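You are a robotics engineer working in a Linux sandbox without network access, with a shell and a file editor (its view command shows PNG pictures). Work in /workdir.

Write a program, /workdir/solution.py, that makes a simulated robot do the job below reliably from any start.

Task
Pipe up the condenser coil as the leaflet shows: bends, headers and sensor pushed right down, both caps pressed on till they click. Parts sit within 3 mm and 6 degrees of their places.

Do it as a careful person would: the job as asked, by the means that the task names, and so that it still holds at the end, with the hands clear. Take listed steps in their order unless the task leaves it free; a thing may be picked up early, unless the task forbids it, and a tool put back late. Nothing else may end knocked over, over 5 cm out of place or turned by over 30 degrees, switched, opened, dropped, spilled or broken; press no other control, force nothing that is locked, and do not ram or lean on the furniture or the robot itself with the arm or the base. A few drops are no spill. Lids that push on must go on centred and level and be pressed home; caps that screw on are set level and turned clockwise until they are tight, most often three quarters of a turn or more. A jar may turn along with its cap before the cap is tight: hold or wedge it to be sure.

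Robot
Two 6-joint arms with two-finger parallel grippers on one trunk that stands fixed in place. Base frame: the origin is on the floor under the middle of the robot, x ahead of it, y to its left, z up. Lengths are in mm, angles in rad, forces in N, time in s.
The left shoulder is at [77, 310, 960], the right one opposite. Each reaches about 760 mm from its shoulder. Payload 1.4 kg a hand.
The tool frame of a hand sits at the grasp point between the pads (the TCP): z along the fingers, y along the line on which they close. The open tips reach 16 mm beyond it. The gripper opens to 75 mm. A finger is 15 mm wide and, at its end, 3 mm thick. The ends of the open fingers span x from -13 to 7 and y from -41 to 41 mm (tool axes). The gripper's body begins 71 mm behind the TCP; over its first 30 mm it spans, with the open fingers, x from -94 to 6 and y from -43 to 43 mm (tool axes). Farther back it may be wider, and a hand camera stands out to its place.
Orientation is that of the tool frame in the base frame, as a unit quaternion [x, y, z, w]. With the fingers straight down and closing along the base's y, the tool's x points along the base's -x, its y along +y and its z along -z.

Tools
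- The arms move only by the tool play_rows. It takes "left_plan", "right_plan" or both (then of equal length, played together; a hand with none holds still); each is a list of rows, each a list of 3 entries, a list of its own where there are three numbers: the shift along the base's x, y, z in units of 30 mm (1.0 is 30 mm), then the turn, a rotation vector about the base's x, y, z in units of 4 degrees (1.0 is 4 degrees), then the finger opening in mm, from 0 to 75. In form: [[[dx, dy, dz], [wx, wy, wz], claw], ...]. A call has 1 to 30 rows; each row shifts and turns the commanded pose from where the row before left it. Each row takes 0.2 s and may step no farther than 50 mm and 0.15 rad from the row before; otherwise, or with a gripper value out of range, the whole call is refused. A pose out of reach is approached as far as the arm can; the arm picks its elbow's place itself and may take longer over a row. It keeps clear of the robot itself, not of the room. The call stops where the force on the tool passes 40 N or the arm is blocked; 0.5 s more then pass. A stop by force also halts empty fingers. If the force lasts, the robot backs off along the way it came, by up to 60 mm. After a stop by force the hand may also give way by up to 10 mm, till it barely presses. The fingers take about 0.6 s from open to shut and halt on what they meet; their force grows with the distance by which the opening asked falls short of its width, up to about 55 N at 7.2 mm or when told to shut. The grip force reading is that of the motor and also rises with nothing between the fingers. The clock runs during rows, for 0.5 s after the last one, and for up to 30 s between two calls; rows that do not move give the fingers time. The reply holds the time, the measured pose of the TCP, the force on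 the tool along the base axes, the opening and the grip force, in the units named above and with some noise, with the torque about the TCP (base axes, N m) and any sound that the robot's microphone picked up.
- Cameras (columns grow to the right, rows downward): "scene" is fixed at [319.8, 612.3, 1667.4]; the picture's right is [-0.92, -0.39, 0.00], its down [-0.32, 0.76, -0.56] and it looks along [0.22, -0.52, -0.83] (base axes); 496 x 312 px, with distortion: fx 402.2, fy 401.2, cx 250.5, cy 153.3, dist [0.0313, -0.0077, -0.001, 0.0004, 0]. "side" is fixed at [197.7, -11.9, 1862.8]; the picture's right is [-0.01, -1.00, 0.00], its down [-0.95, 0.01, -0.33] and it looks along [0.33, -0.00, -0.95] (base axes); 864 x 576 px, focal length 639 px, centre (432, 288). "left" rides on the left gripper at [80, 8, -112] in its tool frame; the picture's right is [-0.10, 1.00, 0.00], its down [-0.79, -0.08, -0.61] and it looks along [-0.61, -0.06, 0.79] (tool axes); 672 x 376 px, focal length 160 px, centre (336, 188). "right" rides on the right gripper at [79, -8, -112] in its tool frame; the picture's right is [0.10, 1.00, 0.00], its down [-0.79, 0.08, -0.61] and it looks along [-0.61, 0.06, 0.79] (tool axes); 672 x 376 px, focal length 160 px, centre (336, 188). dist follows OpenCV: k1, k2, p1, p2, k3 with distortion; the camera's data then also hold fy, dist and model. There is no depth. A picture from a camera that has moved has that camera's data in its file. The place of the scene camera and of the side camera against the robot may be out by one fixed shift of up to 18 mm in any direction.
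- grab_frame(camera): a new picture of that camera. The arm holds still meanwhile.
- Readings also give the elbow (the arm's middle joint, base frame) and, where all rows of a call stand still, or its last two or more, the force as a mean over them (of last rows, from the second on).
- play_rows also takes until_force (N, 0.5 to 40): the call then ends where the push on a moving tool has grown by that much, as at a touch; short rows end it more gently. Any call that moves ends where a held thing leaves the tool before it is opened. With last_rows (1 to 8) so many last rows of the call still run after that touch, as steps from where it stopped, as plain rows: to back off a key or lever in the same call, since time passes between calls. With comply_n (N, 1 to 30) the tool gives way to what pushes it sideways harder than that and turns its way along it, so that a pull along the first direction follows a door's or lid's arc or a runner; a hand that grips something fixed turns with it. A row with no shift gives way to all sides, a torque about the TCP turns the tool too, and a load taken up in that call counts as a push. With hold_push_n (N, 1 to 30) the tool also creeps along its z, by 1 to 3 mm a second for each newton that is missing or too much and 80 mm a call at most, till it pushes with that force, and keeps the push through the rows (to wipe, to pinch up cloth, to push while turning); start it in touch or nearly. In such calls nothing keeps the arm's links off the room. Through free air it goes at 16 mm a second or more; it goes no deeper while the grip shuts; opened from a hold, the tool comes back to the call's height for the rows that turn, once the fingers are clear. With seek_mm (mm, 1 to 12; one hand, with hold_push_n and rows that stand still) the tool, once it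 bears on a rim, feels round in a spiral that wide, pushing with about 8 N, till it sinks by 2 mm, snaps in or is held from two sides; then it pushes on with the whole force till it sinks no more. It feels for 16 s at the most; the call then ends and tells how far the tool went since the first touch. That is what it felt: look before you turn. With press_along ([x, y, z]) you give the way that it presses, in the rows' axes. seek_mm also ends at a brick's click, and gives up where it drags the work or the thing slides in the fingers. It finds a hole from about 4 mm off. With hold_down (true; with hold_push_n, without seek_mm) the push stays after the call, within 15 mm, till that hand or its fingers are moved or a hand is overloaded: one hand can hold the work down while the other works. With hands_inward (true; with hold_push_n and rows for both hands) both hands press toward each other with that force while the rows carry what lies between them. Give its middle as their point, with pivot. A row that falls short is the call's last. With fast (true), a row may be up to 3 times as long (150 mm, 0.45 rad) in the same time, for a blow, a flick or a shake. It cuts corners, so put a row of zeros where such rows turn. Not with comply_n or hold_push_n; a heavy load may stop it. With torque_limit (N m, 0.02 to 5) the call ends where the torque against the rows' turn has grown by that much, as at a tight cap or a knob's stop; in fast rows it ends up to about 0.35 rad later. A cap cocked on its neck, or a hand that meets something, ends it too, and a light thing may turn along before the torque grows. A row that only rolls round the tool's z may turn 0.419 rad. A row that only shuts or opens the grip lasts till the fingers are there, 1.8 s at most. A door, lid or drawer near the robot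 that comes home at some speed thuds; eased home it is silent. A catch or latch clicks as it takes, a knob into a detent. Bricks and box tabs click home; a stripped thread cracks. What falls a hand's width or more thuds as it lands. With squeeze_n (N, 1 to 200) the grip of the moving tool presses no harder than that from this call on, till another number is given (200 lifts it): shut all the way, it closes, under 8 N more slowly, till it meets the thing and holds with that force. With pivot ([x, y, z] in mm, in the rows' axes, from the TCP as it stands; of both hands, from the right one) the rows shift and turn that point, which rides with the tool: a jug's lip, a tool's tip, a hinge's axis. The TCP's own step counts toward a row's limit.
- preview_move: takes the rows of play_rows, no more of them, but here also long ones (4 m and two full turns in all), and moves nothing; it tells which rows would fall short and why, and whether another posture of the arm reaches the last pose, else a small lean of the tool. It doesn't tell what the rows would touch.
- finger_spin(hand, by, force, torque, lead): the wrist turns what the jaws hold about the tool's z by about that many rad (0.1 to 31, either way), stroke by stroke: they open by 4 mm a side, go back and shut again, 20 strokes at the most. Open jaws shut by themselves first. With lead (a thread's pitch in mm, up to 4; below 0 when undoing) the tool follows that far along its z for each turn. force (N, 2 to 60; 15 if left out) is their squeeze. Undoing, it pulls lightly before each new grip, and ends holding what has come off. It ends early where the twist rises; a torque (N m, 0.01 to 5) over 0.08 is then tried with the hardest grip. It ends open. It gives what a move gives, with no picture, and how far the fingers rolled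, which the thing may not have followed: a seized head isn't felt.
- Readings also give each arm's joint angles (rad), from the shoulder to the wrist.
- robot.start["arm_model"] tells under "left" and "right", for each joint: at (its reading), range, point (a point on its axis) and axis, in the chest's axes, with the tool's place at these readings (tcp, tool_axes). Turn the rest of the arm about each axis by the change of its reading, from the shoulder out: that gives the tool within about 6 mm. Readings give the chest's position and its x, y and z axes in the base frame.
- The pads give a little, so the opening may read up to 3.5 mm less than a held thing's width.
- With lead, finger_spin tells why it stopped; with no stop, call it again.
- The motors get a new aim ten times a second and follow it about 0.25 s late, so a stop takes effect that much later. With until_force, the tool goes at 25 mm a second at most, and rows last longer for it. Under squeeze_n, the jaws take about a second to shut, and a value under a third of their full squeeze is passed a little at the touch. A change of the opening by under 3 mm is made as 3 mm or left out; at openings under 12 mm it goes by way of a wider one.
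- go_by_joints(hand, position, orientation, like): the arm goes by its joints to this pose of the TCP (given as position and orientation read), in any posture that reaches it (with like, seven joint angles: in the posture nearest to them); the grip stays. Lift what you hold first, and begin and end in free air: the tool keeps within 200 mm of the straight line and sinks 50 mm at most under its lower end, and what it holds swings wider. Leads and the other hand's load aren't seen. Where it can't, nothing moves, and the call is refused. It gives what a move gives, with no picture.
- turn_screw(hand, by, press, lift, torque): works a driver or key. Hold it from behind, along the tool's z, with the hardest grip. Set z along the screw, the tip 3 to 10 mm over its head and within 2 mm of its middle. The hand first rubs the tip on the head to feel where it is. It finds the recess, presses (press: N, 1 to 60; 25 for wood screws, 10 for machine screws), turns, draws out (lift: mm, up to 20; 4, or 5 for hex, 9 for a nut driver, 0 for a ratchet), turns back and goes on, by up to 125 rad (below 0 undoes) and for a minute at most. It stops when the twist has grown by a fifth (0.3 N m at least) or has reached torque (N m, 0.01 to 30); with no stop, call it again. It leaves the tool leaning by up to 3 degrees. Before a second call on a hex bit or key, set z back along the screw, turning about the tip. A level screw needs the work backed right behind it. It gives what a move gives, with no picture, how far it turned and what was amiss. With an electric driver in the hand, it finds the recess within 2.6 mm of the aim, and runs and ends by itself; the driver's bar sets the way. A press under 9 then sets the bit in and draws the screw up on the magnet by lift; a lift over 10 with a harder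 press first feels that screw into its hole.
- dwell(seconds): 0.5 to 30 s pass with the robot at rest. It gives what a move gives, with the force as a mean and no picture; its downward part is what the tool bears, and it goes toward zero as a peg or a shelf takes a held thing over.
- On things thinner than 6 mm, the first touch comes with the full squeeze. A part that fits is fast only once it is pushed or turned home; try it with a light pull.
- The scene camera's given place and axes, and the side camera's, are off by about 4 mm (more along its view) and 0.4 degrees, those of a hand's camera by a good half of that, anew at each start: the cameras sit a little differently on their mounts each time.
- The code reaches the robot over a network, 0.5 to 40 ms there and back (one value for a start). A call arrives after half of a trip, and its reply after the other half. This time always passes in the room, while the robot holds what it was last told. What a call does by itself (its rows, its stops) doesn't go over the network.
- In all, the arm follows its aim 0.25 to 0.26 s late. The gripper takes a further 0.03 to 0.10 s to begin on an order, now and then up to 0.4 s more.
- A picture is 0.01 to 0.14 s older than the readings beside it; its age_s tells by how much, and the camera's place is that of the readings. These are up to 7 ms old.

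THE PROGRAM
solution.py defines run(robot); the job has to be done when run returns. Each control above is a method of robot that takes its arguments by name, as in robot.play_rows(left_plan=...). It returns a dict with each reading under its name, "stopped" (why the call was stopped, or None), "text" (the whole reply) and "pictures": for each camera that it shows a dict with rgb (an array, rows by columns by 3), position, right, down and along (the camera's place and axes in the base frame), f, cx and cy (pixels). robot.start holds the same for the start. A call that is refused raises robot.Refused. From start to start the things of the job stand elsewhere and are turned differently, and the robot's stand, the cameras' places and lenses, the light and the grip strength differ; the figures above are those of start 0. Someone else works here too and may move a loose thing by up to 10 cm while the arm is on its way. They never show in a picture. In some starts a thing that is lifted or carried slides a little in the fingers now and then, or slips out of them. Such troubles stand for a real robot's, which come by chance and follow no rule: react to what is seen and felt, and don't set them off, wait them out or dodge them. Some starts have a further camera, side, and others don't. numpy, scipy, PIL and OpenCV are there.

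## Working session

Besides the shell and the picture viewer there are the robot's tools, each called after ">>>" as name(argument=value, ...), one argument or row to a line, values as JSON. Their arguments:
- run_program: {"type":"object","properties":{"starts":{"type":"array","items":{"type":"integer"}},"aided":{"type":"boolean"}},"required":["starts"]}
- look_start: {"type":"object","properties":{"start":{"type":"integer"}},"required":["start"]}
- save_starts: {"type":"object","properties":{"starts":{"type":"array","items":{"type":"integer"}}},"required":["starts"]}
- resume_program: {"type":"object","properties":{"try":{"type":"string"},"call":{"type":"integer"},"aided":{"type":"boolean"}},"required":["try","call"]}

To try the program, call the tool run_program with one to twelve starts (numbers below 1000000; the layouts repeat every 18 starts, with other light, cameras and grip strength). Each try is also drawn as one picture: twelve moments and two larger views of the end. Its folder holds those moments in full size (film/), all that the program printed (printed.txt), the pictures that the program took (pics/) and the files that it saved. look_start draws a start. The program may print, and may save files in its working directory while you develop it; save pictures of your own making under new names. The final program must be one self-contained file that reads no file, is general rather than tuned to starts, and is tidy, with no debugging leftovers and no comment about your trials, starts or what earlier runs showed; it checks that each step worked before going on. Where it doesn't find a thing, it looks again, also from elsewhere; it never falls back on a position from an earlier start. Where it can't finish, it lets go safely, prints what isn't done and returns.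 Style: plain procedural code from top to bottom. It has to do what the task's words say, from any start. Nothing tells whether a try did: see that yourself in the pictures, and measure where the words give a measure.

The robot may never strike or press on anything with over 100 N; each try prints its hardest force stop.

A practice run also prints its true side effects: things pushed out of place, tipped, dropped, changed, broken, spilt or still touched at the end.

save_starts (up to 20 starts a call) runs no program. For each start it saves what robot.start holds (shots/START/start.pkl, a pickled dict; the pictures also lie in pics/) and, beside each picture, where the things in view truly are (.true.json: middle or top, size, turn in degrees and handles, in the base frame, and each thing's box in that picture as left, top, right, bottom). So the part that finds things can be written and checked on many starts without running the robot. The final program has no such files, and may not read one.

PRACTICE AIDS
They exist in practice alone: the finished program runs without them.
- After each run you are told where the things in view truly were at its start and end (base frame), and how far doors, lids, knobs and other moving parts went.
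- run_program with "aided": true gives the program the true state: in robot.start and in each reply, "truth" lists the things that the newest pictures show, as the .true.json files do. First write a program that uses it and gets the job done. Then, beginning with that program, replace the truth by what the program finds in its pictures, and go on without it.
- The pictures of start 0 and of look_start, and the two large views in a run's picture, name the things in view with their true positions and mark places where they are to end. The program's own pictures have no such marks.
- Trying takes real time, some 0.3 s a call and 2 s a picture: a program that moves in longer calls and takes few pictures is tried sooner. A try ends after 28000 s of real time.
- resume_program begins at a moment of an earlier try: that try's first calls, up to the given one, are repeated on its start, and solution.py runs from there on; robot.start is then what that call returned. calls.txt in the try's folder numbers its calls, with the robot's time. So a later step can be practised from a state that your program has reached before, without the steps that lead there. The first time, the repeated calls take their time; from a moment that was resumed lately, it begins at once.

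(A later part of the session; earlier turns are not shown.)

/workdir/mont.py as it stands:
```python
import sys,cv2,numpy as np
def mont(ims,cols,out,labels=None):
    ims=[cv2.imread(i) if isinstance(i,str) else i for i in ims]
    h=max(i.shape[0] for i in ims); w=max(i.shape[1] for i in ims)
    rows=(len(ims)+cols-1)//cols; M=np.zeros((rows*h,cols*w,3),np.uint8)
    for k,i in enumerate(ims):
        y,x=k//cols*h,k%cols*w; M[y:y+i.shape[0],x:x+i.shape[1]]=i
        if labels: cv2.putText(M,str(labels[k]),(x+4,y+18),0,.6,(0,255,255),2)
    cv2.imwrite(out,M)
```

```bash
cd /workdir; cat p/f_survey.py p/g_grasp.py
```

```text
# ---------------------------------------------------------------- finding the things

STEP = 4.0
AXES = [np.arange(290, 860, STEP), np.arange(-560, 600, STEP), np.arange(TABLE + 4, 842, STEP)]
COUNT = {'bend': 10}


def lying(height):
    return frame(turn('x', np.pi / 2), (0, 0, height))


STANCES = {
    'bend': [(up(3), range(0, 180, 10)), (lying(6.35), range(0, 360, 15))],
    'inlet header': [(up(5), range(0, 180, 3))],
    'outlet header': [(up(5), range(0, 180, 3))],
    'red cap': [(up(0), [0])],
    'blue cap': [(up(0), [0])],
    'sensor': [(up(0), [0]), (lying(8), range(0, 360, 20))],
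}


def survey_poses(hand, again):
    """Three views of the coil, which show how the arm errs, and three of the table; or other views of the table."""
    (x, y), s = S.coil[:2, 3], SIDE[hand]
    if again:
        return [pointing(350, y / 2 + s * 130, 960, -s * 10, 5), pointing(560, y + s * 250, 960, -s * 20, 30),
                pointing(640, y + s * 410, 930, -s * 20, 35), pointing(480, s * 450, 960, s * 10, 20)]
    return [pointing(x - 110, y + s * 110, 960, -s * 20, 35), pointing(x - 60, y + s * 90, 950, -s * 15, 45, 80),
            pointing(x - 90, y + s * 60, 950, -s * 20, 45, -70), pointing(490, y / 2 + s * 110, 980, -s * 15, 26),
            pointing(600, y + s * 330, 950, 0, 40), pointing(420, y / 2 + s * 330, 1000, 0, 18)]


def fixed_views():
    """Pictures from the fixed cameras, each placed by how it sees the coil."""
    views = []
    for name in [name for name in ('scene', 'side') if name in S.robot.start['pictures']]:
        v = view(S.robot.grab_frame(camera=name)['pictures'][name])
        A = adjoint(inv(S.coil) @ v.T)
        start = spot_coil(v, S.coil[:3, 3], (18, 18, 0), [yaw_of(S.coil)])
        found = fit([v], COIL, start, A @ spread(6, 6, 8, 0.4, 0.4, 0.4) @ A.T, (2, 1.5, 1.5), standing(), S.coil)
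        v.T = S.coil @ inv(found.T) @ v.T
        views.append(v)
    return views


def tour(again=False):
    views = []
    for hand in SIDE:
        use(hand)
        for T in survey_poses(hand, again):
            options = np.array([raised(hand, T, height) for height in (0, 20, 40, 60)])
            travel(hand, options[clearance(relief(), up(-15) @ options, gripper_points(75)).argmax()], 75)
            views.append(look(hand))
            keep('s', views[-1])
    use(None)
    return views + fixed_views()


def colour_volume(views, heights=AXES[2]):
    """For each small cell above the table, how far the views agree that it has each colour."""
    cells = np.stack(np.meshgrid(*AXES[:2], heights, indexing='ij'), -1).astype(np.float32)
    total, weight = np.zeros(cells.shape[:3] + (SLATE + 1,), np.float32), np.full(cells.shape[:3], 0.3, np.float32)
    for v in views:
        free = (paint(v, moved(COIL + COIL_BODY, S.coil) + standing(), np.eye(4), [], 1)[0] == 0).astype(np.float32)
        free[[0, -1]] = free[:, [0, -1]] = 0
        C = carry(inv(v.T), cells).astype(np.float32)
        uv = pixels(v, C)
        trust = sample(cv2.erode(free, np.ones((5, 5))), uv) * (C[..., 2] > 20) / (1 + (C[..., 2] / v.f[0] / 2.5) ** 4)
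        total[..., :4] += trust[..., None] * sample(np.ascontiguousarray(likeness(v)[..., :4]), uv)
        total[..., 4:] += trust[..., None] * sample(np.ascontiguousarray(likeness(v)[..., 4:]), uv)
        weight += trust
    x, y = cells[..., 0] - S.coil[0, 3], cells[..., 1] - S.coil[1, 3]
    leaflet = (x > 115) & (y > -200) & (y < 250) | (x > 190) & (abs(y) < 300)
    return total / np.where(leaflet, np.inf, weight)[..., None]


def skeleton(shape):
    """Weighted, coloured points: along the middle of a shape, and beside it, where that colour should be lacking."""
    marks = []
    for colour, X in shape:
        a, b = X[:len(X) // 2].mean(0), X[len(X) // 2:].mean(0)
        count = int(round(np.linalg.norm(b - a) / 6))
        for t in (np.arange(count) + 0.5) / max(count, 1) if colour not in (GREY, BLACK) else ():
            middle, radius = a + (b - a) * t, np.linalg.norm(X[0] - a)
            marks += [[1, colour, *middle]]
            marks += [[-0.12, colour, *p] for p in ring(middle, radius + 9, (b - a) / np.linalg.norm(b - a), 6)]
    marks = np.array(marks)
    colours = set(marks[:, 1])
    for colour in colours:
        own = marks[:, 1] == colour
        marks[own, 0] /= (marks[own, 0] > 0).sum() * len(colours)
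    return marks


def matches(volume, shape, stance, yaws):
    """The places that suit a shape in one stance, as (merit, pose)."""
    marks, pad, (nx, ny) = skeleton(shape), 32, volume.shape[:2]
    padded = np.pad(np.moveaxis(volume, (2, 3), (1, 0)), ((0, 0), (0, 0), (pad, pad), (pad, pad)))
    merits = np.zeros((len(yaws), nx, ny), np.float32)
    for merit, yaw in zip(merits, yaws):
        cells = np.round(carry(at(0, 0, TABLE - AXES[2][0], yaw) @ stance, marks[:, 2:]) / STEP).astype(int)
        for (weight, colour), (i, j, k) in zip(marks[:, :2], cells):
            merit += weight * padded[int(colour), np.clip(k, 0, len(AXES[2]) - 1), pad + i:pad + i + nx, pad + j:pad + j + ny]
    best, which = merits.max(0), merits.argmax(0)
    peaks = np.argwhere((best == cv2.dilate(best, np.ones((9, 9)))) & (best > 0.36))
    return [(best[i, j], at(AXES[0][i], AXES[1][j], TABLE, yaws[which[i, j]]) @ stance) for i, j in peaks]


def find_fixtures(views):
    """The slate-coloured rack and holders, as rows of small boxes."""
    slate = (colour_volume(views, [BLOCK])[:, :, 0, SLATE] > 0.4).astype(np.uint8)
    slate = cv2.morphologyEx(cv2.morphologyEx(slate, cv2.MORPH_CLOSE, np.ones((3, 3))), cv2.MORPH_OPEN, np.ones((3, 3)))
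    count, label = cv2.connectedComponents(slate)
    boxes = []
    for k in range(1, count):
        (x, y), size, yaw = cv2.minAreaRect(np.argwhere(label == k).astype(np.float32) * STEP)
        if size[0] * size[1] > 900:
            xs, ys = (np.linspace(-side / 2, side / 2, int(side / 22) + 2) for side in size)
            tiles = [box(SLATE, (a, b, TABLE), (c, d, BLOCK))[0] for a, c in zip(xs, xs[1:]) for b, d in zip(ys, ys[1:])]
            boxes += moved(tiles, at(AXES[0][0] + x, AXES[1][0] + y, 0, yaw))
    return boxes


def missing(kind):
    return COUNT.get(kind, 1) - sum(part.kind == kind for part in S.parts)


def on_coil(part):
    return part.T[2, 3] > TABLE + 80


def find_parts(views):
    """Find all parts that are not on the coil: the large ones first, as they may hide small ones."""
    S.parts = [part for part in S.parts if on_coil(part) and part.seen]
    for kinds in (('inlet header', 'outlet header'), ('bend', 'red cap', 'blue cap', 'sensor')):
        volume = colour_volume(views)
        for kind in filter(missing, kinds):
            shape = SHAPES[kind]
            found = [match for stance, yaws in STANCES[kind] for match in matches(volume, shape, stance, yaws)]
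            for merit, T in sorted(found, key=lambda match: -match[0]):
                if missing(kind) and all(apart(shape, T, part) > 10 for part in S.parts):
                    S.parts.append(SimpleNamespace(kind=kind, shape=shape, T=T, seen=True, done=False, merit=merit))
    S.fixtures = find_fixtures(views)
    for part in S.parts:
        if not on_coil(part):
            others = scenery([part])
            nearest = sorted(views, key=lambda v: np.linalg.norm(v.T[:3, 3] - part.T[:3, 3]) / v.f[0])[:8]
            f = fit(nearest, part.shape, part.T, resting(part.T, 3, 2, 5), (2, 1.5, 1.5), others)
            part.T, part.score = f.T, (f.score, f.count)


def apart(shape, T, part):
    """The least distance between the middle lines of a shape and of a part."""
    a, b = (carry(pose, marks[marks[:, 0] > 0, 2:]) for pose, marks in ((T, skeleton(shape)), (part.T, skeleton(part.shape))))
    return np.linalg.norm(a[:, None] - b, axis=2).min()


def resting(T, sideways, height, yaw):
    """The doubt, in its own axes, about the pose of something that rests on a level surface."""
    A = adjoint(frame(T[:3, :3].T))
    return A @ spread(sideways, sideways, height, 0.4, 0.4, yaw) @ A.T


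def survey():
    views = tour()
    find_parts(views)
    if any(map(missing, SHAPES)):
        views += tour(again=True)
        find_parts(views)
    note('survey', [(kind, missing(kind)) for kind in SHAPES if missing(kind)], *['%s %.2f %.2f %d' % (p.kind[:3], p.merit, p.score[0], lean_of(p.T)) for p in S.parts if not on_coil(p)])
    return views


# ---------------------------------------------------------------- choosing a grasp

TIP = np.array([3.0, 0, 16])  # the corner of the fingertips that is lowest when the camera is underneath
PAD = np.array([-4.0, 0, 7])  # the middle of the pads' ends
SIGHT = np.linspace(PAD, [80, 0, -112], 26)[5:]  # the camera's line of sight to the pads
NEVER = -1000.0
CLEAR = 16  # how much wider than a part the fingers open


def grasp(R, spot, point, width, cost=0.0):
    """The tool turned by R in a part's axes, with a point of the tool at a spot of the part."""
    return SimpleNamespace(T=frame(R, np.subtract(spot, R @ point)), width=width, cost=cost)


def pinches(bearings, tilts, height, width, cost=0.0):
    """Grasps of something upright, with a level closing axis and the fingertips at that height."""
    return [grasp(pointing(0, 0, 0, b, t)[:3, :3], (0, 0, height), TIP, width, cost + 0.2 * abs(t - 35))
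            for b in bearings for t in tilts]


def tube_grasps(spots, cants, leans, width):
    """Grasps of a tube along x, with the closing axis canted round the tube and the fingers leaning along it."""
    return [grasp(turn('z', side) @ turn('x', np.radians(a)) @ turn('y', np.radians(180 - b)), spot, PAD, width,
                  0.15 * np.hypot(a, b) + 0.1 * abs(spot[0]))
            for spot in spots for a in cants for b in leans for side in (0, np.pi)]


def header_grasps(r, stub):
    spots = [(x, 0, 60) for x in (-55, -35, 35, 55)]
    return (pinches(range(0, 360, 6), range(20, 78, 4), 75, 2 * stub)
            + tube_grasps(spots, [0], range(-30, 61, 6), 2 * r))


GRASPS = {
    'bend': pinches((90, -90), range(14, 60, 2), 13, 50.8) + tube_grasps([(0, 0, 36.65)], [0], range(-30, 64, 3), 12.7),
    'inlet header': header_grasps(9.5, 7.9),
    'outlet header': header_grasps(7.94, 6.35),
    'red cap': pinches(range(0, 360, 5), range(10, 60, 2), 5, 22),
    'blue cap': pinches(range(0, 360, 5), range(10, 60, 2), 5, 18),
    'sensor': pinches(range(0, 360, 5), range(10, 66, 3), 30, 16),
}
TURNS = {'bend': (0, 180), 'inlet header': (0, 180), 'outlet header': (0, 180)}  # the rest is round


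def reach_merit(hand, poses, lifts=(0, 20)):
    """How well tool poses suit an arm; far below 0 if not at all."""
    reach = np.min([margin(hand, up(z) @ poses) for z in lifts], 0)
    wrist = poses[:, :3, 3] + poses[:, :3, :3] @ [-OFFSET, 0, -HAND]
    return np.where((reach > 2) & (wrist[:, 1] * SIDE[hand] > -80), np.interp(reach, [2, 8, 20], [0, 20, 30]), NEVER)


def fitness(hand, poses, maps, points):
    """The same, together with the room that these points of the hand have."""
    merit = reach_merit(hand, poses)
    ok = merit > NEVER
    merit[ok] += np.interp(clearance(maps, poses[ok], points), [-5, 0, 2, 4, 8], [NEVER, -25, 0, 15, 22])
    return merit


def opening_for(kind, width, taking=True):
    return width + (26 if taking and kind == 'sensor' else CLEAR)


def ways_round(kind, T):
    return [T @ at(0, 0, 0, angle) for angle in TURNS.get(kind, range(0, 360, 15))]


def ratings(hand, kind, places, maps, wanted=True, taking=True):
    """The fitness of each wanted grasp for a part at each of these places."""
    poses, widths = (np.array([getattr(g, name) for g in GRASPS[kind]]) for name in ('T', 'width'))
    merit = np.full((len(places), len(poses)), NEVER)
    for width in set(widths):
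        some, points = wanted & (widths == width), gripper_points(opening_for(kind, width, taking))
        for row, T in zip(merit, places):
            row[some] = fitness(hand, T @ poses[some], maps, points)
    return merit


def plan(parts, targets, least, whim=0, wish=None):
    """The best part, hand, grasp and target, of those with at least that fitness at both ends.

    whim varies the choice, and wish gives each hand a further merit for each grasp.
    """
    kind, options = parts[0].kind, []
    poses, costs = (np.array([getattr(g, name) for g in GRASPS[kind]]) for name in ('T', 'cost'))
    before, after = relief(), relief(parts if len(parts) == 1 else ())
    for hand in SIDE:
        taking = ratings(hand, kind, [part.T for part in parts], before, wish[hand] > NEVER / 2 if wish else True)
        putting = ratings(hand, kind, targets, after, taking.max(0) >= least, False)
        merit = np.where((taking >= least) & (putting.max(0) >= least), taking + putting.max(0), NEVER)
        merit += S.random.normal(0, whim, merit.shape) - costs + (wish[hand] if wish else 0)
        for row, part in zip(merit, parts):
            row += 20 * (clearance(before, part.T @ poses, SIGHT) >= 0) + 10 * (part.T[2, 3] < TABLE + 4)
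            best = row.argmax()
            options.append(SimpleNamespace(merit=row[best], part=part, hand=hand, grasp=GRASPS[kind][best],
                                           target=targets[putting[:, best].argmax()]))
    best = max(options, key=lambda option: option.merit)
    return best if best.merit > NEVER / 2 else None


def free_spots(kind):
    """Poses in which such a part can stand on the table with room around it."""
    spots = np.array([at(x, y, TABLE, yaw) for x in range(370, 660, 30) for y in range(-480, 481, 30) for yaw in range(0, 360, 30)])
    around = np.vstack([ring(X.mean(0) * [1, 1, 0] + [0, 0, 13], r, n=8) for _, X in SHAPES[kind] for r in (8, 20)])
    return spots[clearance(relief(), spots, around) == GAPS[-1]]


def handy_spots(kind, seat, least):
    """Free places on the table from which a part is taken well with the grasp that best suits its seat."""
    maps, bare, suits = relief(), [np.full(CELLS, TABLE + gap) for gap in GAPS], {}
    for hand, side in SIDE.items():
        taking = ratings(hand, kind, [at(430, 250 * side, TABLE, yaw) for yaw in range(0, 360, 30)], bare).max(0)
        seating = ratings(hand, kind, ways_round(kind, seat), maps, taking=False).max(0)
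        suits[hand] = np.minimum(taking, seating) - [g.cost / 2 for g in GRASPS[kind]]
    hand = max(SIDE, key=lambda name: suits[name].max())
    g = GRASPS[kind][suits[hand].argmax()]
    spots = free_spots(kind)
    merit = fitness(hand, spots @ g.T, maps, gripper_points(opening_for(kind, g.width)))
    spots, merit = spots[merit >= least], merit[merit >= least]
    merit += 20 * (clearance(maps, spots @ g.T, SIGHT) >= 0) + S.random.uniform(0, 1, len(spots))
    return [T for spot in spots[np.argsort(-merit)[:30 if kind in TURNS else 6]] for T in ways_round(kind, spot)]


def choose(parts, seat, whim, wish):
    """A plan that leads straight to the seat if there is a good one, or else to a spot where the grip is changed."""
    kind = parts[0].kind
    for least in (20, 0, -30):
        for direct in (True, False):
            targets = ways_round(kind, seat) if direct else handy_spots(kind, seat, least)
            option = plan(parts, targets, least, whim, wish) if targets else None
            if option:
                option.direct = direct
                return option
    return None
```

```bash
cd /workdir; cat p/h_work.py p/i_rake.py p/k_job.py p/x_dev.py p/x8.py
```

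```text
# ---------------------------------------------------------------- taking a part and seating it

def part_pose(hand):
    return tool_pose(hand) @ camera_mount(hand) @ S.arms[hand].held.grip


def foot(hand):
    """The foot of the held part, in the tool's axes."""
    return (camera_mount(hand) @ S.arms[hand].held.grip)[:3, 3]


def holding(hand, T):
    """The tool pose that puts the held part at T."""
    return T @ inv(camera_mount(hand) @ S.arms[hand].held.grip)


def check_hold(hand):
    if S.reading[hand + '_width'] < 6:
        raise Trouble('the part is not in the hand')


def pick(option):
    """Look at the part from three heights on the way down to it, grip it and lift it."""
    hand, part, g = option.hand, option.part, option.grasp
    arm, opening, others = S.arms[hand], opening_for(part.kind, g.width), scenery([part])
    use(hand)
    travel(hand, raised(hand, part.T @ g.T, 60), opening)
    v = glance(hand)
    f = search(v, part.shape, part.T, resting(part.T, 8, 2, 1), (14, 14, 0), others=others)
    keep('pre', v, Tp=f.T, kind=part.kind); note('found', f.score, f.count, deg(untwist(inv(part.T) @ f.T)))
    if f.score < 0.35 or np.linalg.norm((f.T - part.T)[:3, 3]) > 10:
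        raise Trouble('the part is not where it was')
    shake = adjoint(g.T) @ spread(0.7, 1.3, 0.7, 0.15, 0.15, 0.15) @ adjoint(g.T).T
    for height, within in ((25, 3), (0, 1.8), (0, 1.8), (0, 1.8)):
        part.T = f.T
        settle(hand, raised(hand, f.T @ g.T, height) if height else f.T @ g.T, PAD, within, height=within + 1)
        v = glance(hand)
        f = fit([v], part.shape, f.T, f.cov + shake, (4, 3, 2, 1.5, 1.5), others)
        aside = carry(inv(tool_pose(hand)) @ f.T @ g.T, PAD) - PAD
        keep('pre', v, Tp=f.T, kind=part.kind); note('found', f.score, f.count, deg(untwist(inv(part.T) @ f.T)), aside)
        if f.points > 40 and f.score < 0.3:
            raise Trouble('the part is not where it was')
        if height == 0 and np.linalg.norm(aside) < 3.2:
            break
    part.grip = part.gripped = inv(tool_pose(hand) @ frame(p=(0, aside[1], 0)) @ camera_mount(hand)) @ f.T
    width = set_fingers(hand, 0)
    note('grip', width, g.width)
    if not g.width - 5 < width < g.width + 3:
        set_fingers(hand, opening)
        raise Trouble('the grip missed')
    arm.held, part.T, part.done = part, None, False
    if glide(hand, up(30) @ tool_pose(hand)):
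        raise Trouble('the part could not be lifted')
    check_hold(hand)


def see_held(hand):
    """Correct the arm's place and the grip on the held part from a picture, also where it has slid in the fingers."""
    check_hold(hand)
    part, v, others = S.arms[hand].held, look(hand), scenery()
    T, pads = v.T @ part.gripped, tool_pose(hand) @ frame(p=PAD)
    f = fit([v], part.shape, v.T @ part.grip, spread(1, 1, 1, 2, 2, 2), others=others, expected=T)
    keep('held', v, Tp=f.T, kind=part.kind); note('held', v.anchored, untwist(S.arms[hand].drift)[:3], f.score, f.count, deg(untwist(inv(T) @ f.T)), S.reading[hand + '_width'])
    for angles, swing in (([0], 3), ([-0.5, -0.2, 0.2, 0.5], 15)):
        if f.score < 0.55:
            A = adjoint(inv(T) @ pads)
            doubt = A @ spread(5, 0.7, 5, 1.5, swing, 1.5) @ A.T
            starts = [up(-drop) @ pads @ frame(turn('y', angle)) @ inv(pads) @ T for angle in angles for drop in (-5, 0, 5, 10)]
            slid = max((fit([v], part.shape, start, doubt, (6, 4, 3, 2, 1.5, 1.5), others, T) for start in starts), key=worth)
            if slid.score > 0.55 and worth(slid) > 1.4 * worth(f):
                f, part.gripped = slid, inv(v.T) @ slid.T
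            keep('slid', v, Tp=slid.T, kind=part.kind); note('slid', slid.score, slid.count, f is slid, deg(untwist(inv(pads) @ slid.T @ inv(T) @ pads)))
    part.grip = inv(v.T) @ f.T


def best_way(hand, seat):
    """The way round in which the held part, as it is gripped, goes best into its seat."""
    targets, maps, width = np.array(ways_round(S.arms[hand].held.kind, seat)), relief(), S.reading[hand + '_width']
    merit = fitness(hand, up(4) @ holding(hand, targets), maps, gripper_points(width + 4))
    if merit.max() < NEVER / 2:
        raise Trouble('the grip does not suit the seat')
    return targets[np.argmax(merit + np.maximum(fitness(hand, holding(hand, targets), maps, gripper_points(width + CLEAR)), -50))]


def skid(hand, T):
    """How far the foot of a part held at T skids on a rim for each mm that the hand goes on down."""
    q, point = joints_for(hand, holding(hand, T)), foot(hand)
    way = carry(forward(hand, q + torques(hand, q, [0, 0, 0.01], point) / STIFFNESS), point) - carry(forward(hand, q), point)
    return way * [1, 1, 0] / way[2]


def insert(hand, target, depth, beyond):
    """Line the held part up over its seat, or that far beyond it, and lower it in. Tells whether it went down."""
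    sight = (target - holding(hand, target) @ camera_mount(hand))[:3, 3] * [1, 1, 0]
    aim = frame(p=beyond * sight / np.linalg.norm(sight) - 3 * skid(hand, target)) @ target
    over = up(depth + 7) @ aim
    note('aim', (aim - target)[:2, 3])
    settle(hand, holding(hand, up(9) @ over), foot(hand), 3, height=6)
    for count in range(5):
        see_held(hand)
        error = miss(hand, holding(hand, over), foot(hand))
        note('hover', error, np.degrees(part_pose(hand)[:2, 2]))
        if count and np.hypot(*error[:2]) < 1.4:
            break
        settle(hand, holding(hand, over), foot(hand), 1.1, 3)
    for height in (depth - 7, max(depth - 14, -2)):
        glide(hand, holding(hand, up(height) @ aim), 1.5)
        note('sunk', (part_pose(hand) - target)[:3, 3], np.degrees(part_pose(hand)[:2, 2]))
    if proud(hand, target) > depth - 6:
        wiggle(hand, target @ up(depth - 1))
        note('wiggled', (part_pose(hand) - target)[:3, 3], np.degrees(part_pose(hand)[:2, 2]))
    return proud(hand, target) < depth - 5


def centred(hand, target):
    """Whether the held part is seen in its seat and not beside it."""
    see_held(hand)
    note('centred', (part_pose(hand) - target)[:3, 3], np.degrees(part_pose(hand)[:2, 2]))
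    return np.hypot(*(part_pose(hand) - target)[:2, 3]) < 4.5


def proud(hand, target):
    """How high the held part is above its seat."""
    check_hold(hand)
    return (part_pose(hand) - target)[2, 3]


def wiggle(hand, T):
    """Press the held part lightly on a rim while circling and twisting it a little."""
    span = max(abs(X[:, 0]).max() for _, X in S.arms[hand].held.shape)
    way = []
    for k in range(56):
        size = min(k / 14, 1, (55 - k) / 6)
        shift = at(3 * size * np.cos(k * 0.24), 3 * size * np.sin(k * 0.24), 0, min(140 / span, 6) * size * np.sin(k * 0.55))
        q = joints_for(hand, holding(hand, T @ shift))
        way.append(q + torques(hand, q, [0, 0, -3.5], foot(hand)) / STIFFNESS)
    play(hand, steps(hand, commanded(hand), way[0], 5) + trembling(way, 1.4, 1.4))


def press(hand, target, forces):
    """Lean on the held part as hard as the wrist allows, then give it short thrusts until it is heard to click."""
    if proud(hand, target) > 4:
        glide(hand, holding(hand, up(-2) @ target), 1.5)
    if not forces:
        return
    T, point = holding(hand, up(proud(hand, target)) @ target), foot(hand)
    rest = joints_for(hand, T)
    yields = torques(hand, rest, [0, 0, -1], point) / STIFFNESS
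    steady = min(7, 0.11 / abs(yields[3:]).max())
    glide(hand, T, 8, steady, point)
    for force in forces:
        if clicked():
            break
        base = rest + yields * steady
        way = steps(hand, base, rest + yields * force, 140, 0.4)
        play(hand, steps(hand, commanded(hand), base, 10))
        play(hand, way + way[-2::-1] + [base], fast=True)
        note('thrust', force, (part_pose(hand) - target)[:3, 3], S.heard)
    glide(hand, holding(hand, up(proud(hand, target)) @ target), 8)


def clicked():
    return any('snap' in sound or 'click' in sound for sound in S.heard)


def release(hand, T):
    """Let go of the held part, which is expected at T, and lift the hand clear."""
    arm = S.arms[hand]
    part, arm.held = arm.held, None
    part.T = T
    set_fingers(hand, min(S.reading[hand + '_width'] + CLEAR, 75))
    glide(hand, raised(hand, tool_pose(hand), 30))
    return part


def stand(hand, T):
    """Stand the held part on the table at about T."""
    travel(hand, raised(hand, holding(hand, T), 45))
    see_held(hand)
    settle(hand, holding(hand, up(12) @ T), foot(hand), 3)
    see_held(hand)
    glide(hand, holding(hand, T), 1.5, 3.5, foot(hand))
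    note('stood', (part_pose(hand) - T)[:3, 3], np.degrees(part_pose(hand)[:2, 2]))
    release(hand, at(*part_pose(hand)[:2, 3], TABLE, yaw_of(part_pose(hand))))


def sits(views, part, target):
    """Measure a part in its seat. Tells whether it is right down and upright."""
    f = fit(views, part.shape, target, spread(0.8, 0.8, 5, 4, 4, 1.5), (5, 4, 3, 2, 1.5, 1.5), scenery([part]))
    keep('free', views[0], Tp=f.T, kind=part.kind); note('seen', part.kind, views[0].anchored, f.score, f.count, (f.T - target)[:3, 3], np.degrees(f.T[:2, 2]))
    part.done = f.score > 0.4 and abs(f.T - target)[2, 3] < 2.5 and lean_of(f.T) < (4.5 if 'header' in part.kind else 9)
    part.T, part.seen = target if part.done else f.T, f.score > 0.4
    return part.done


def close_views(hand, T):
    """Pictures of a place on the coil from several sides."""
    views, maps = [], relief()
    for bearing in (-40, 0, 40):
        options = np.array([pointing(*T[:3, 3] + [0, 0, z], bearing_of(hand, T) + bearing, tilt) @ up(-back)
                            for tilt in (35, 50) for z in (30, 60, 90) for back in (50, 90)])
        travel(hand, options[fitness(hand, up(-12) @ options, maps, gripper_points(75)).argmax()], 75)
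        views.append(look(hand))
    return views


def put(hand, job):
    """Seat the held part, let go of it and check it."""
    S.heard = []
    for beyond in (0, -2, 2, 0, -3.5, 3.5):
        target = best_way(hand, job.seat)
        travel(hand, raised(hand, holding(hand, target), job.depth + 35))
        see_held(hand)
        if insert(hand, target, job.depth, beyond) and (job.kind != 'sensor' or centred(hand, target)):
            press(hand, target, job.forces)
            if clicked() or 'cap' not in job.kind:
                break
        glide(hand, up(job.depth + 15 - proud(hand, target)) @ tool_pose(hand))
    else:
        raise Trouble('the part does not go home')
    job.part, job.seat = release(hand, target), target
    if not sits([look(hand)], job.part, target) and not sits(close_views(hand, target), job.part, target):
        raise Trouble('the part does not sit right')


# ---------------------------------------------------------------- fetching a cap that is out of reach

CAPS = {'inlet header': 'red cap', 'outlet header': 'blue cap'}
STROKE, BEHIND = 24, 25  # how far one stroke draws the cap, and how far behind the cap's middle the leg comes down


def near_hand(part):
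    return 'left' if part.T[1, 3] > 0 else 'right'


def within_reach(cap, T, maps, enough):
    """Whether a cap at T can be taken with some reach and room to spare."""
    hand = near_hand(cap)
    poses = at(*T[:3, 3], bearing_of(hand, T)) @ np.array([g.T for g in pinches(range(-45, 46, 15), range(26, 58, 4), 5, 0)])
    return fitness(hand, poses, maps, gripper_points(22 + CLEAR)).max() >= enough


def rake_poses(spot, bearing):
    """Header poses that dip one leg to the table at a spot, with the rest of the header nearer to the robot."""
    return np.array([at(*spot[:2], TABLE + 5.5, bearing + yaw) @ frame(turn('y', np.radians(dip))) @ at(-2 * PITCH, 0, 0, flip)
                     for yaw in range(-50, 51, 10) for dip in (8, 14) for flip in (0, 180)])


def rake_wish(header, cap):
    """For each hand, how well each grasp of the header suits raking the cap with it."""
    hand, grasps = near_hand(cap), np.array([g.T for g in GRASPS[header.kind]])
    bearing = bearing_of(hand, cap.T)
    spot = carry(at(*cap.T[:3, 3], bearing), (BEHIND, 0, 0))
    merit = np.max([reach_merit(hand, T @ grasps, (0, 30)) for T in rake_poses(spot, bearing)], 0)
    in_view = abs(carry_all(grasps, SIGHT[-1])[:, 1]) > 50
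    by_stub = carry_all(grasps, PAD)[:, 2] > 70
    return {side: np.where(by_stub & (side == hand), merit + 25 * in_view, NEVER) for side in SIDE}


def carry_all(poses, point):
    return poses[:, :3, :3] @ point + poses[:, :3, 3]


def plan_stroke(hand, cap):
    """The header's first pose, relative to the cap's place, and the pull that takes the cap towards a handy spot."""
    maps, with_cap, points, options = relief([cap]), relief(), hand_points(hand), []
    bearing, rim = bearing_of(hand, cap.T), np.vstack([ring((0, 0, 10), r, n=12) for r in (5, 11)])
    for angle in range(-75, 76, 15):
        way = turn('z', np.radians(bearing + angle))[:, 0]
        for length in range(10, 130, 6):
            goal = frame(p=cap.T[:3, 3] - way * length)
            room = clearance(maps, goal[None], rim)[0]
            if room < 2:
                break
            if within_reach(cap, goal, maps, 42):
                pull = -way * (min(length, STROKE) + BEHIND - 16)
                starts = rake_poses(cap.T[:3, 3] + way * BEHIND, bearing)
                merit = np.min([fitness(hand, frame(p=pull * t) @ holding(hand, starts), maps, points) for t in (0, 0.5, 1)], 0)
                merit -= 0.1 * abs(np.arange(len(starts)) // 4 - 5) * 10
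                start = frame(p=-cap.T[:3, 3] * [1, 1, 0]) @ starts[merit.argmax()]
                options.append((merit.max() - 0.3 * length + room, start, pull))
                break
    best = max(options, key=lambda option: option[0], default=(NEVER,))
    return best[1:] if best[0] > NEVER / 2 else None


def far_cap(header):
    """The cap that belongs on this header, if it stands out of reach."""
    for cap in S.parts:
        if cap.kind == CAPS.get(header.kind) and not on_coil(cap) and not within_reach(cap, cap.T, relief([header, cap]), 35):
            return cap
    return None


def follow(hand, cap):
    """Find the cap again near where it is expected. Tells whether it was seen."""
    v = glance(hand)
    f = search(v, cap.shape, cap.T, resting(cap.T, 8, 1.5, 1), (16, 16, 0), others=scenery([cap]) + held_shape(hand, v.T))
    keep('rake', v, Tp=f.T, kind=cap.kind); note('follow', f.score, f.count, f.T[:3, 3], (f.T - cap.T)[:3, 3])
    if f.score > 0.5:
        cap.T = f.T
    return f.score > 0.5


def rake(hand, cap):
    """Draw a far cap nearer, stroke by stroke, with a leg of the held header."""
    for _ in range(8):
        stroke = None if within_reach(cap, cap.T, relief([cap]), 37) else plan_stroke(hand, cap)
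        if stroke is None:
            return
        start, pull = stroke
        note('stroke', cap.T[:2, 3], pull, yaw_of(start))
        travel(hand, raised(hand, holding(hand, at(*cap.T[:2, 3], 0) @ start), 50))
        see_held(hand)
        for height, within in ((30, 3), (22, 1.5)):
            if not follow(hand, cap):
                return
            settle(hand, holding(hand, at(*cap.T[:2, 3], height) @ start), foot(hand), within)
        T, way = holding(hand, at(*cap.T[:2, 3], 0) @ start), pull / np.linalg.norm(pull)
        glide(hand, T)
        note('down', miss(hand, T, foot(hand)))
        glide(hand, frame(p=pull) @ T, 2)
        note('pulled', miss(hand, frame(p=pull) @ T, foot(hand)))
        glide(hand, frame(p=pull - 8 * way + [0, 0, 30]) @ T)
        cap.T = frame(p=pull - (BEHIND - 16) * way) @ cap.T
        if not follow(hand, cap):
            return


# ---------------------------------------------------------------- the job

def seat(a, b):
    """Where the foot of a part that joins two mouths belongs."""
    across = MOUTHS[b] - MOUTHS[a]
    return S.coil @ at(*(MOUTHS[a] + MOUTHS[b])[:2] / 2, -12.5, np.degrees(np.arctan2(across[1], across[0])))


def list_jobs():
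    """The leaflet's steps, each with the part's seat, how deep it goes in and the thrusts that it may need."""
    in_rows, diagonal = [(1, 2), (5, 6), (9, 10), (13, 14), (17, 18), (21, 22)], [(8, 16), (3, 11), (12, 20), (7, 15)]
    inlet, outlet, click = seat(0, 4), seat(19, 23), (16, 20, 25, 30, 38, 46, 55)
    rows = [('bend', seat(*pair), 12.5, ()) for pair in in_rows + diagonal]
    rows += [('inlet header', inlet, 12.5, ()), ('outlet header', outlet, 12.5, ()),
             ('red cap', inlet @ up(81), 15, click), ('blue cap', outlet @ up(81), 15, click),
             ('sensor', S.coil @ at(*WELL) @ up(-24), 24, (12,))]
    return [SimpleNamespace(kind=kind, seat=T, depth=depth, forces=forces, part=None) for kind, T, depth, forces in rows]


def finished(job):
    return job.part is not None and job.part.done


def free_hand():
    """Lift the working hand clear, and stand what it still holds on the table."""
    hand = S.busy
    if hand is None:
        return
    arm = S.arms[hand]
    if arm.held and S.reading[hand + '_width'] < 6:
        arm.held = None
        S.parts = [part for part in S.parts if part.T is not None]
    glide(hand, raised(hand, tool_pose(hand), 40))
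    if arm.held:
        spots = free_spots(arm.held.kind)
        merit = fitness(hand, holding(hand, spots), relief(), gripper_points(S.reading[hand + '_width'] + CLEAR))
        stand(hand, spots[np.argmax(merit - np.linalg.norm(spots[:, :2, 3] - [450, 200 * SIDE[hand]], axis=1) / 50)])


def attempt(job, whim):
    """Take a part for this job and seat it, or bring it to where it can be gripped better."""
    loose = [part for part in S.parts if part.kind == job.kind and not part.done]
    parts = [part for part in loose if np.linalg.norm((part.T - job.seat)[:3, 3]) < 25] or loose
    if not parts:
        raise Trouble('the part is not found')
    cap = far_cap(parts[0]) if job.kind in CAPS else None
    option = cap and choose(parts, job.seat, whim, rake_wish(parts[0], cap))
    if not option:
        cap, option = None, choose(parts, job.seat, whim, None)
    if not option:
        raise Trouble('the part is out of reach')
    say_plan(option)
    pick(option)
    if cap:
        rake(option.hand, cap)
    if option.direct:
        put(option.hand, job)
    else:
        stand(option.hand, option.target)


def do(job):
    troubles = 0
    for _ in range(8):
        try:
            if S.upset:
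                free_hand()
                survey()
                S.upset = False
            attempt(job, 3 * troubles)
        except Trouble as trouble:
            print(f'{job.kind}: {trouble}', S.reading['time'], S.heard)
            S.upset, troubles = True, troubles + 1
        if finished(job) or troubles == 4:
            return


def inspect(jobs):
    """Measure all seated parts again from both hands."""
    views = []
    for hand, side in SIDE.items():
        use(hand)
        views += close_views(hand, S.coil @ at(0, 90 * side, 20))
    for job in filter(finished, jobs):
        sits(views, job.part, job.seat)


def set_up(robot):
    S.robot, S.reading, S.random = robot, robot.start, np.random.default_rng(0)
    S.arms, S.parts, S.fixtures, S.heard, S.busy, S.upset = {}, [], [], [], None, True
    v = view(robot.start['pictures']['scene'])
    rough = spot_coil(v, np.array([640, 25, MOUTH]), (150, 225, 0), range(-12, 13, 4))
    S.coil = fit([v], COIL, rough, spread(10, 10, 0.1, 0.01, 0.01, 3), (2, 1.5, 1.5)).T
    for hand in SIDE:
        set_up_arm(hand)
    for hand in SIDE:
        travel(hand, rest_pose(hand))


import pickle, time
np.set_printoptions(precision=2, suppress=True, linewidth=200)
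LOG=[]
def deg(v): return np.r_[v[:3],np.degrees(v[3:])]
def keep(tag,v,**k):
    LOG.append(dict(tag=tag,T=v.T,rgb=cv2.imencode('.jpg',v.rgb.astype(np.uint8)[...,::-1],[1,97,cv2.IMWRITE_JPEG_SAMPLING_FACTOR,cv2.IMWRITE_JPEG_SAMPLING_FACTOR_444])[1],f=v.f,c=v.c,dist=v.dist,blind=v.blind,coil=S.coil,parts=[(p.kind,p.T) for p in S.parts],time=S.reading['time'],**k))
def dump(): pickle.dump(LOG,open('log.pkl','wb'))
def truth(name,near=None):
    t=[a for a in S.truth if name in a['name']]
    if near is not None: t=[min(t,key=lambda a:np.linalg.norm(np.array(a['centre'])-near))]
    return t
import builtins
def print(*a,**k):
    with open('notes.txt','a') as f: builtins.print(*a,**k,file=f)
    if 'x_quiet' not in globals() or not a[0].startswith((' ','PLAN')): builtins.print(*a,**k)
def note(*a): print('   ',*[round(float(x),2) if isinstance(x,(float,np.floating)) else x for x in a])
def say_plan(o):
    T=o.part.T@o.grasp.T; U=o.target@o.grasp.T
    print('PLAN %.0fs'%S.reading['time'],'' if getattr(o,'direct',1) else 'VIA %s'%o.target[:2,3],o.part.kind,o.hand,round(o.merit),o.part.T[:3,3].round(),'tilt',round(180-lean_of(T)),'cant',round(np.degrees(np.arcsin(U[2,1]))),o.grasp.width,'margin',margin(o.hand,np.array([T,U])).round(),'gap',clearance(relief(),np.array([T,U]),gripper_points(opening_for(o.part.kind,o.grasp.width))))
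x_quiet=1
def run(robot):
    jobs=[]
    try:
        set_up(robot); jobs=list_jobs()
        for job in jobs: do(job)
        inspect(jobs)
        use(None)
    finally:
        dump(); print('done',''.join(str(int(finished(j))) for j in jobs),S.reading['time'])
```

```bash
cd /workdir; cat lg.py t14.py t15.py t17.py; ls runs | tail -20; ls runs/025_start113 | head; nproc; free -g
```

```text
import glob,sys
for f in sorted(glob.glob('/workdir/p/[a-w]_*.py')): exec(compile(open(f).read(),f,'exec'))
exec(open('/workdir/p/x_dev.py').read())
from mont import mont
def load(d):
    L=pickle.load(open(f'/workdir/runs/{d}/log.pkl','rb'))
    for e in L:
        if e['rgb'].ndim<3: e['rgb']=cv2.imdecode(e['rgb'],1)[...,::-1].copy()
    for e in L: e['v']=SimpleNamespace(T=e['T'],rgb=e['rgb'].astype(np.float32),f=e['f'],c=e['c'],dist=e['dist'],blind=e['blind'])
    return L
def rect(v,target,width=120,size=(400,320),marks=()):
    T=v.T; z=np.array(target,float)-T[:3,3]; f=size[0]*np.linalg.norm(z)/width; z/=np.linalg.norm(z); x=np.cross(z,(0,0,1)); x/=np.linalg.norm(x); y=np.cross(z,x)
    a,b=np.meshgrid(np.arange(size[0])-size[0]/2+.5,np.arange(size[1])-size[1]/2+.5)
    D=(a[...,None]*x+b[...,None]*y+f*z)@T[:3,:3]
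    im=cv2.remap(np.ascontiguousarray(v.rgb[...,::-1]),pixels(v,D).astype(np.float32),None,cv2.INTER_CUBIC).clip(0,255).astype(np.uint8)
    for P,col in marks:
        P=P-T[:3,3]
        for p in P:
            if p@z>10: cv2.circle(im,(int(p@x/(p@z)*f+size[0]/2),int(p@y/(p@z)*f+size[1]/2)),1 if size[1]>500 else 0,col,-1)
    return im
def partview(e,kind='bend',width=120,size=(400,320),coil=True):
    v=e['v']; T=e['Tp']; oth=[x for k,t in e['parts'] if t is not None and np.linalg.norm(t[:3,3]-T[:3,3])>8 for x in moved(SHAPES[k],t)]
    m=[(carry(T,outline(v,SHAPES[kind],T,oth+moved(COIL,e['coil']))[:,:3]),(0,255,0))]
    if coil: m.append((carry(e['coil'],outline(v,COIL,e['coil'],oth+moved(SHAPES[kind],T))[:,:3]),(255,255,0)))
    return rect(v,carry(T,[0,0,15]),width,size,m)
from lg import *
d=sys.argv[1]; t0,t1=map(float,sys.argv[2:4]); tags=sys.argv[4].split(',') if len(sys.argv)>4 else ['pre','held','free']
L=[e for e in load(d) if t0<=e['time']<=t1 and e['tag'] in tags][:15]
mont([partview(e,e['kind'],220 if 'header' in e['kind'] else 120) for e in L],min(len(L),int(sys.argv[5]) if len(sys.argv)>5 else 3),'v/a.png',['%s %.0f'%(e['tag'],e['time']) for e in L])
from t10 import *
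def scene(s,skip_bends=True):
    st=pickle.load(open(f'shots/{s}/start.pkl','rb'))
    S.robot=SimpleNamespace(start=st); S.reading=st; S.random=np.random.default_rng(0)
    S.arms, S.parts, S.fixtures, S.heard, S.busy = {}, [], [], [], None
    v = view(st['pictures']['scene'])
    S.coil = spot_coil(v, np.array([640, 25, MOUTH]), (150, 225, 0), range(-12, 13, 4))
    for h in SIDE: set_up_arm(h)
    for t in gettruth(s):
        for kind,key in KEY.items():
            if key in t['name']:
                T=at(*t['centre'][:2],t['foot_top_z'][0],t['yaw'])
                if 'header' in kind: S.fixtures+=moved(box(SLATE,(-102,-22,-5),(102,22,10)),T)
                S.parts.append(SimpleNamespace(kind=kind,shape=SHAPES[kind],T=T,done=False,grip=None))
    S.fixtures+=moved(box(SLATE,(-25,-25,TABLE),(25,25,BLOCK)),at(S.coil[0,3]-35,S.coil[1,3]-345,0))
    jobs=list_jobs()
    if skip_bends:
        for p,j in zip([p for p in S.parts if p.kind=='bend'],jobs): p.T=j.seat; p.done=True
    return jobs
if __name__=='__main__':
  for s in range(18):
    jobs=scene(s)
    for j,c in ((10,'red cap'),(11,'blue cap')):
        job=jobs[j]; h=[p for p in S.parts if p.kind==job.kind][0]; cap=[p for p in S.parts if p.kind==c][0]
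        if within_reach(cap,cap.T,relief([h,cap]),35): h.T=job.seat; continue
        t=time.time(); o=plan([h],job.seat,0,rake_wish(h,cap))
        if not o: print(s,c,'NO PLAN'); continue
        print(s,c,cap.T[:2,3],end=' '); say_plan(o)
        arm=S.arms[o.hand]; h.grip=inv(camera_mount(o.hand))@inv(o.grasp.T); arm.held=h; h.T=None; arm.opening=0; S.reading[o.hand+'_width']=15
        for k in range(6):
            if within_reach(cap,cap.T,relief([cap]),37): break
            r=plan_stroke(o.hand,cap)
            if r is None: print('   no stroke'); break
            st,pull=r; P=frame(p=cap.T[:3,3]*[1,1,0])@st
            print('     yaw',round(yaw_of(P)),'pull',pull[:2],'margin',margin(o.hand,holding(o.hand,np.array([P,up(35)@P]))),'gap',clearance(relief([cap]),holding(o.hand,P)[None],hand_points(o.hand)),'cam',carry(o.grasp.T,SIGHT[-1]))
            cap.T=frame(p=pull*(1-(BEHIND-16)/np.linalg.norm(pull)))@cap.T
        print('     %.0fs'%(time.time()-t)); arm.held=None; h.T=job.seat
from t15 import *
for s in map(int,sys.argv[1:]):
    jobs=scene(s,False)
    B=[p.T[:2,3] for p in S.parts if p.kind=='bend' and p.T[2,3]>743]
    (x,y),(a,b),yaw=cv2.minAreaRect(np.array(B,np.float32)); 
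    if a<b: a,yaw=b,yaw+90
    S.fixtures+=moved(box(SLATE,(-a/2-21,-34,TABLE),(a/2+21,34,BLOCK)),at(x,y,0,yaw))
    print('==',s,S.coil[:2,3])
    for j in jobs:
      for k in range(3):
        parts=[p for p in S.parts if p.kind==j.kind and not p.done]; t=time.time()
        o=choose(parts,j.seat,0,None)
        if not o: print('NO PLAN',j.kind); parts[0].T=j.seat; parts[0].done=True; break
        T=o.part.T@o.grasp.T; U=o.target@o.grasp.T
        m=margin(o.hand,np.array([T,U])); g=clearance(relief(),np.array([T,U]),gripper_points(opening_for(o.part.kind,o.grasp.width)))
        if k or not o.direct or m.min()<10 or g.min()<2 or (clearance(relief(),T[None],SIGHT)<0).any(): print(k,'%.0fs'%(time.time()-t),'' if o.direct else 'VIA %s'%o.target[:2,3],'sight',clearance(relief(),T[None],SIGHT),end=' '); say_plan(o)
        o.part.T=o.target; o.part.done=o.direct
        if o.direct: break
020_start2
020_start7
021_start0
021_start12
021_start13
021_start14
021_start17
021_start3
021_start6
021_start9
022_start1
022_start2
022_start9
023_start9
024_start0
024_start6
025_start101
025_start104
025_start111
025_start113
calls.txt
film
film.png
log.pkl
notes.txt
pics
printed.txt
solution.py
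2
               total        used        free      shared  buff/cache   available
Mem:               3           0           3           0           0           3
Swap:              0           0           0
```

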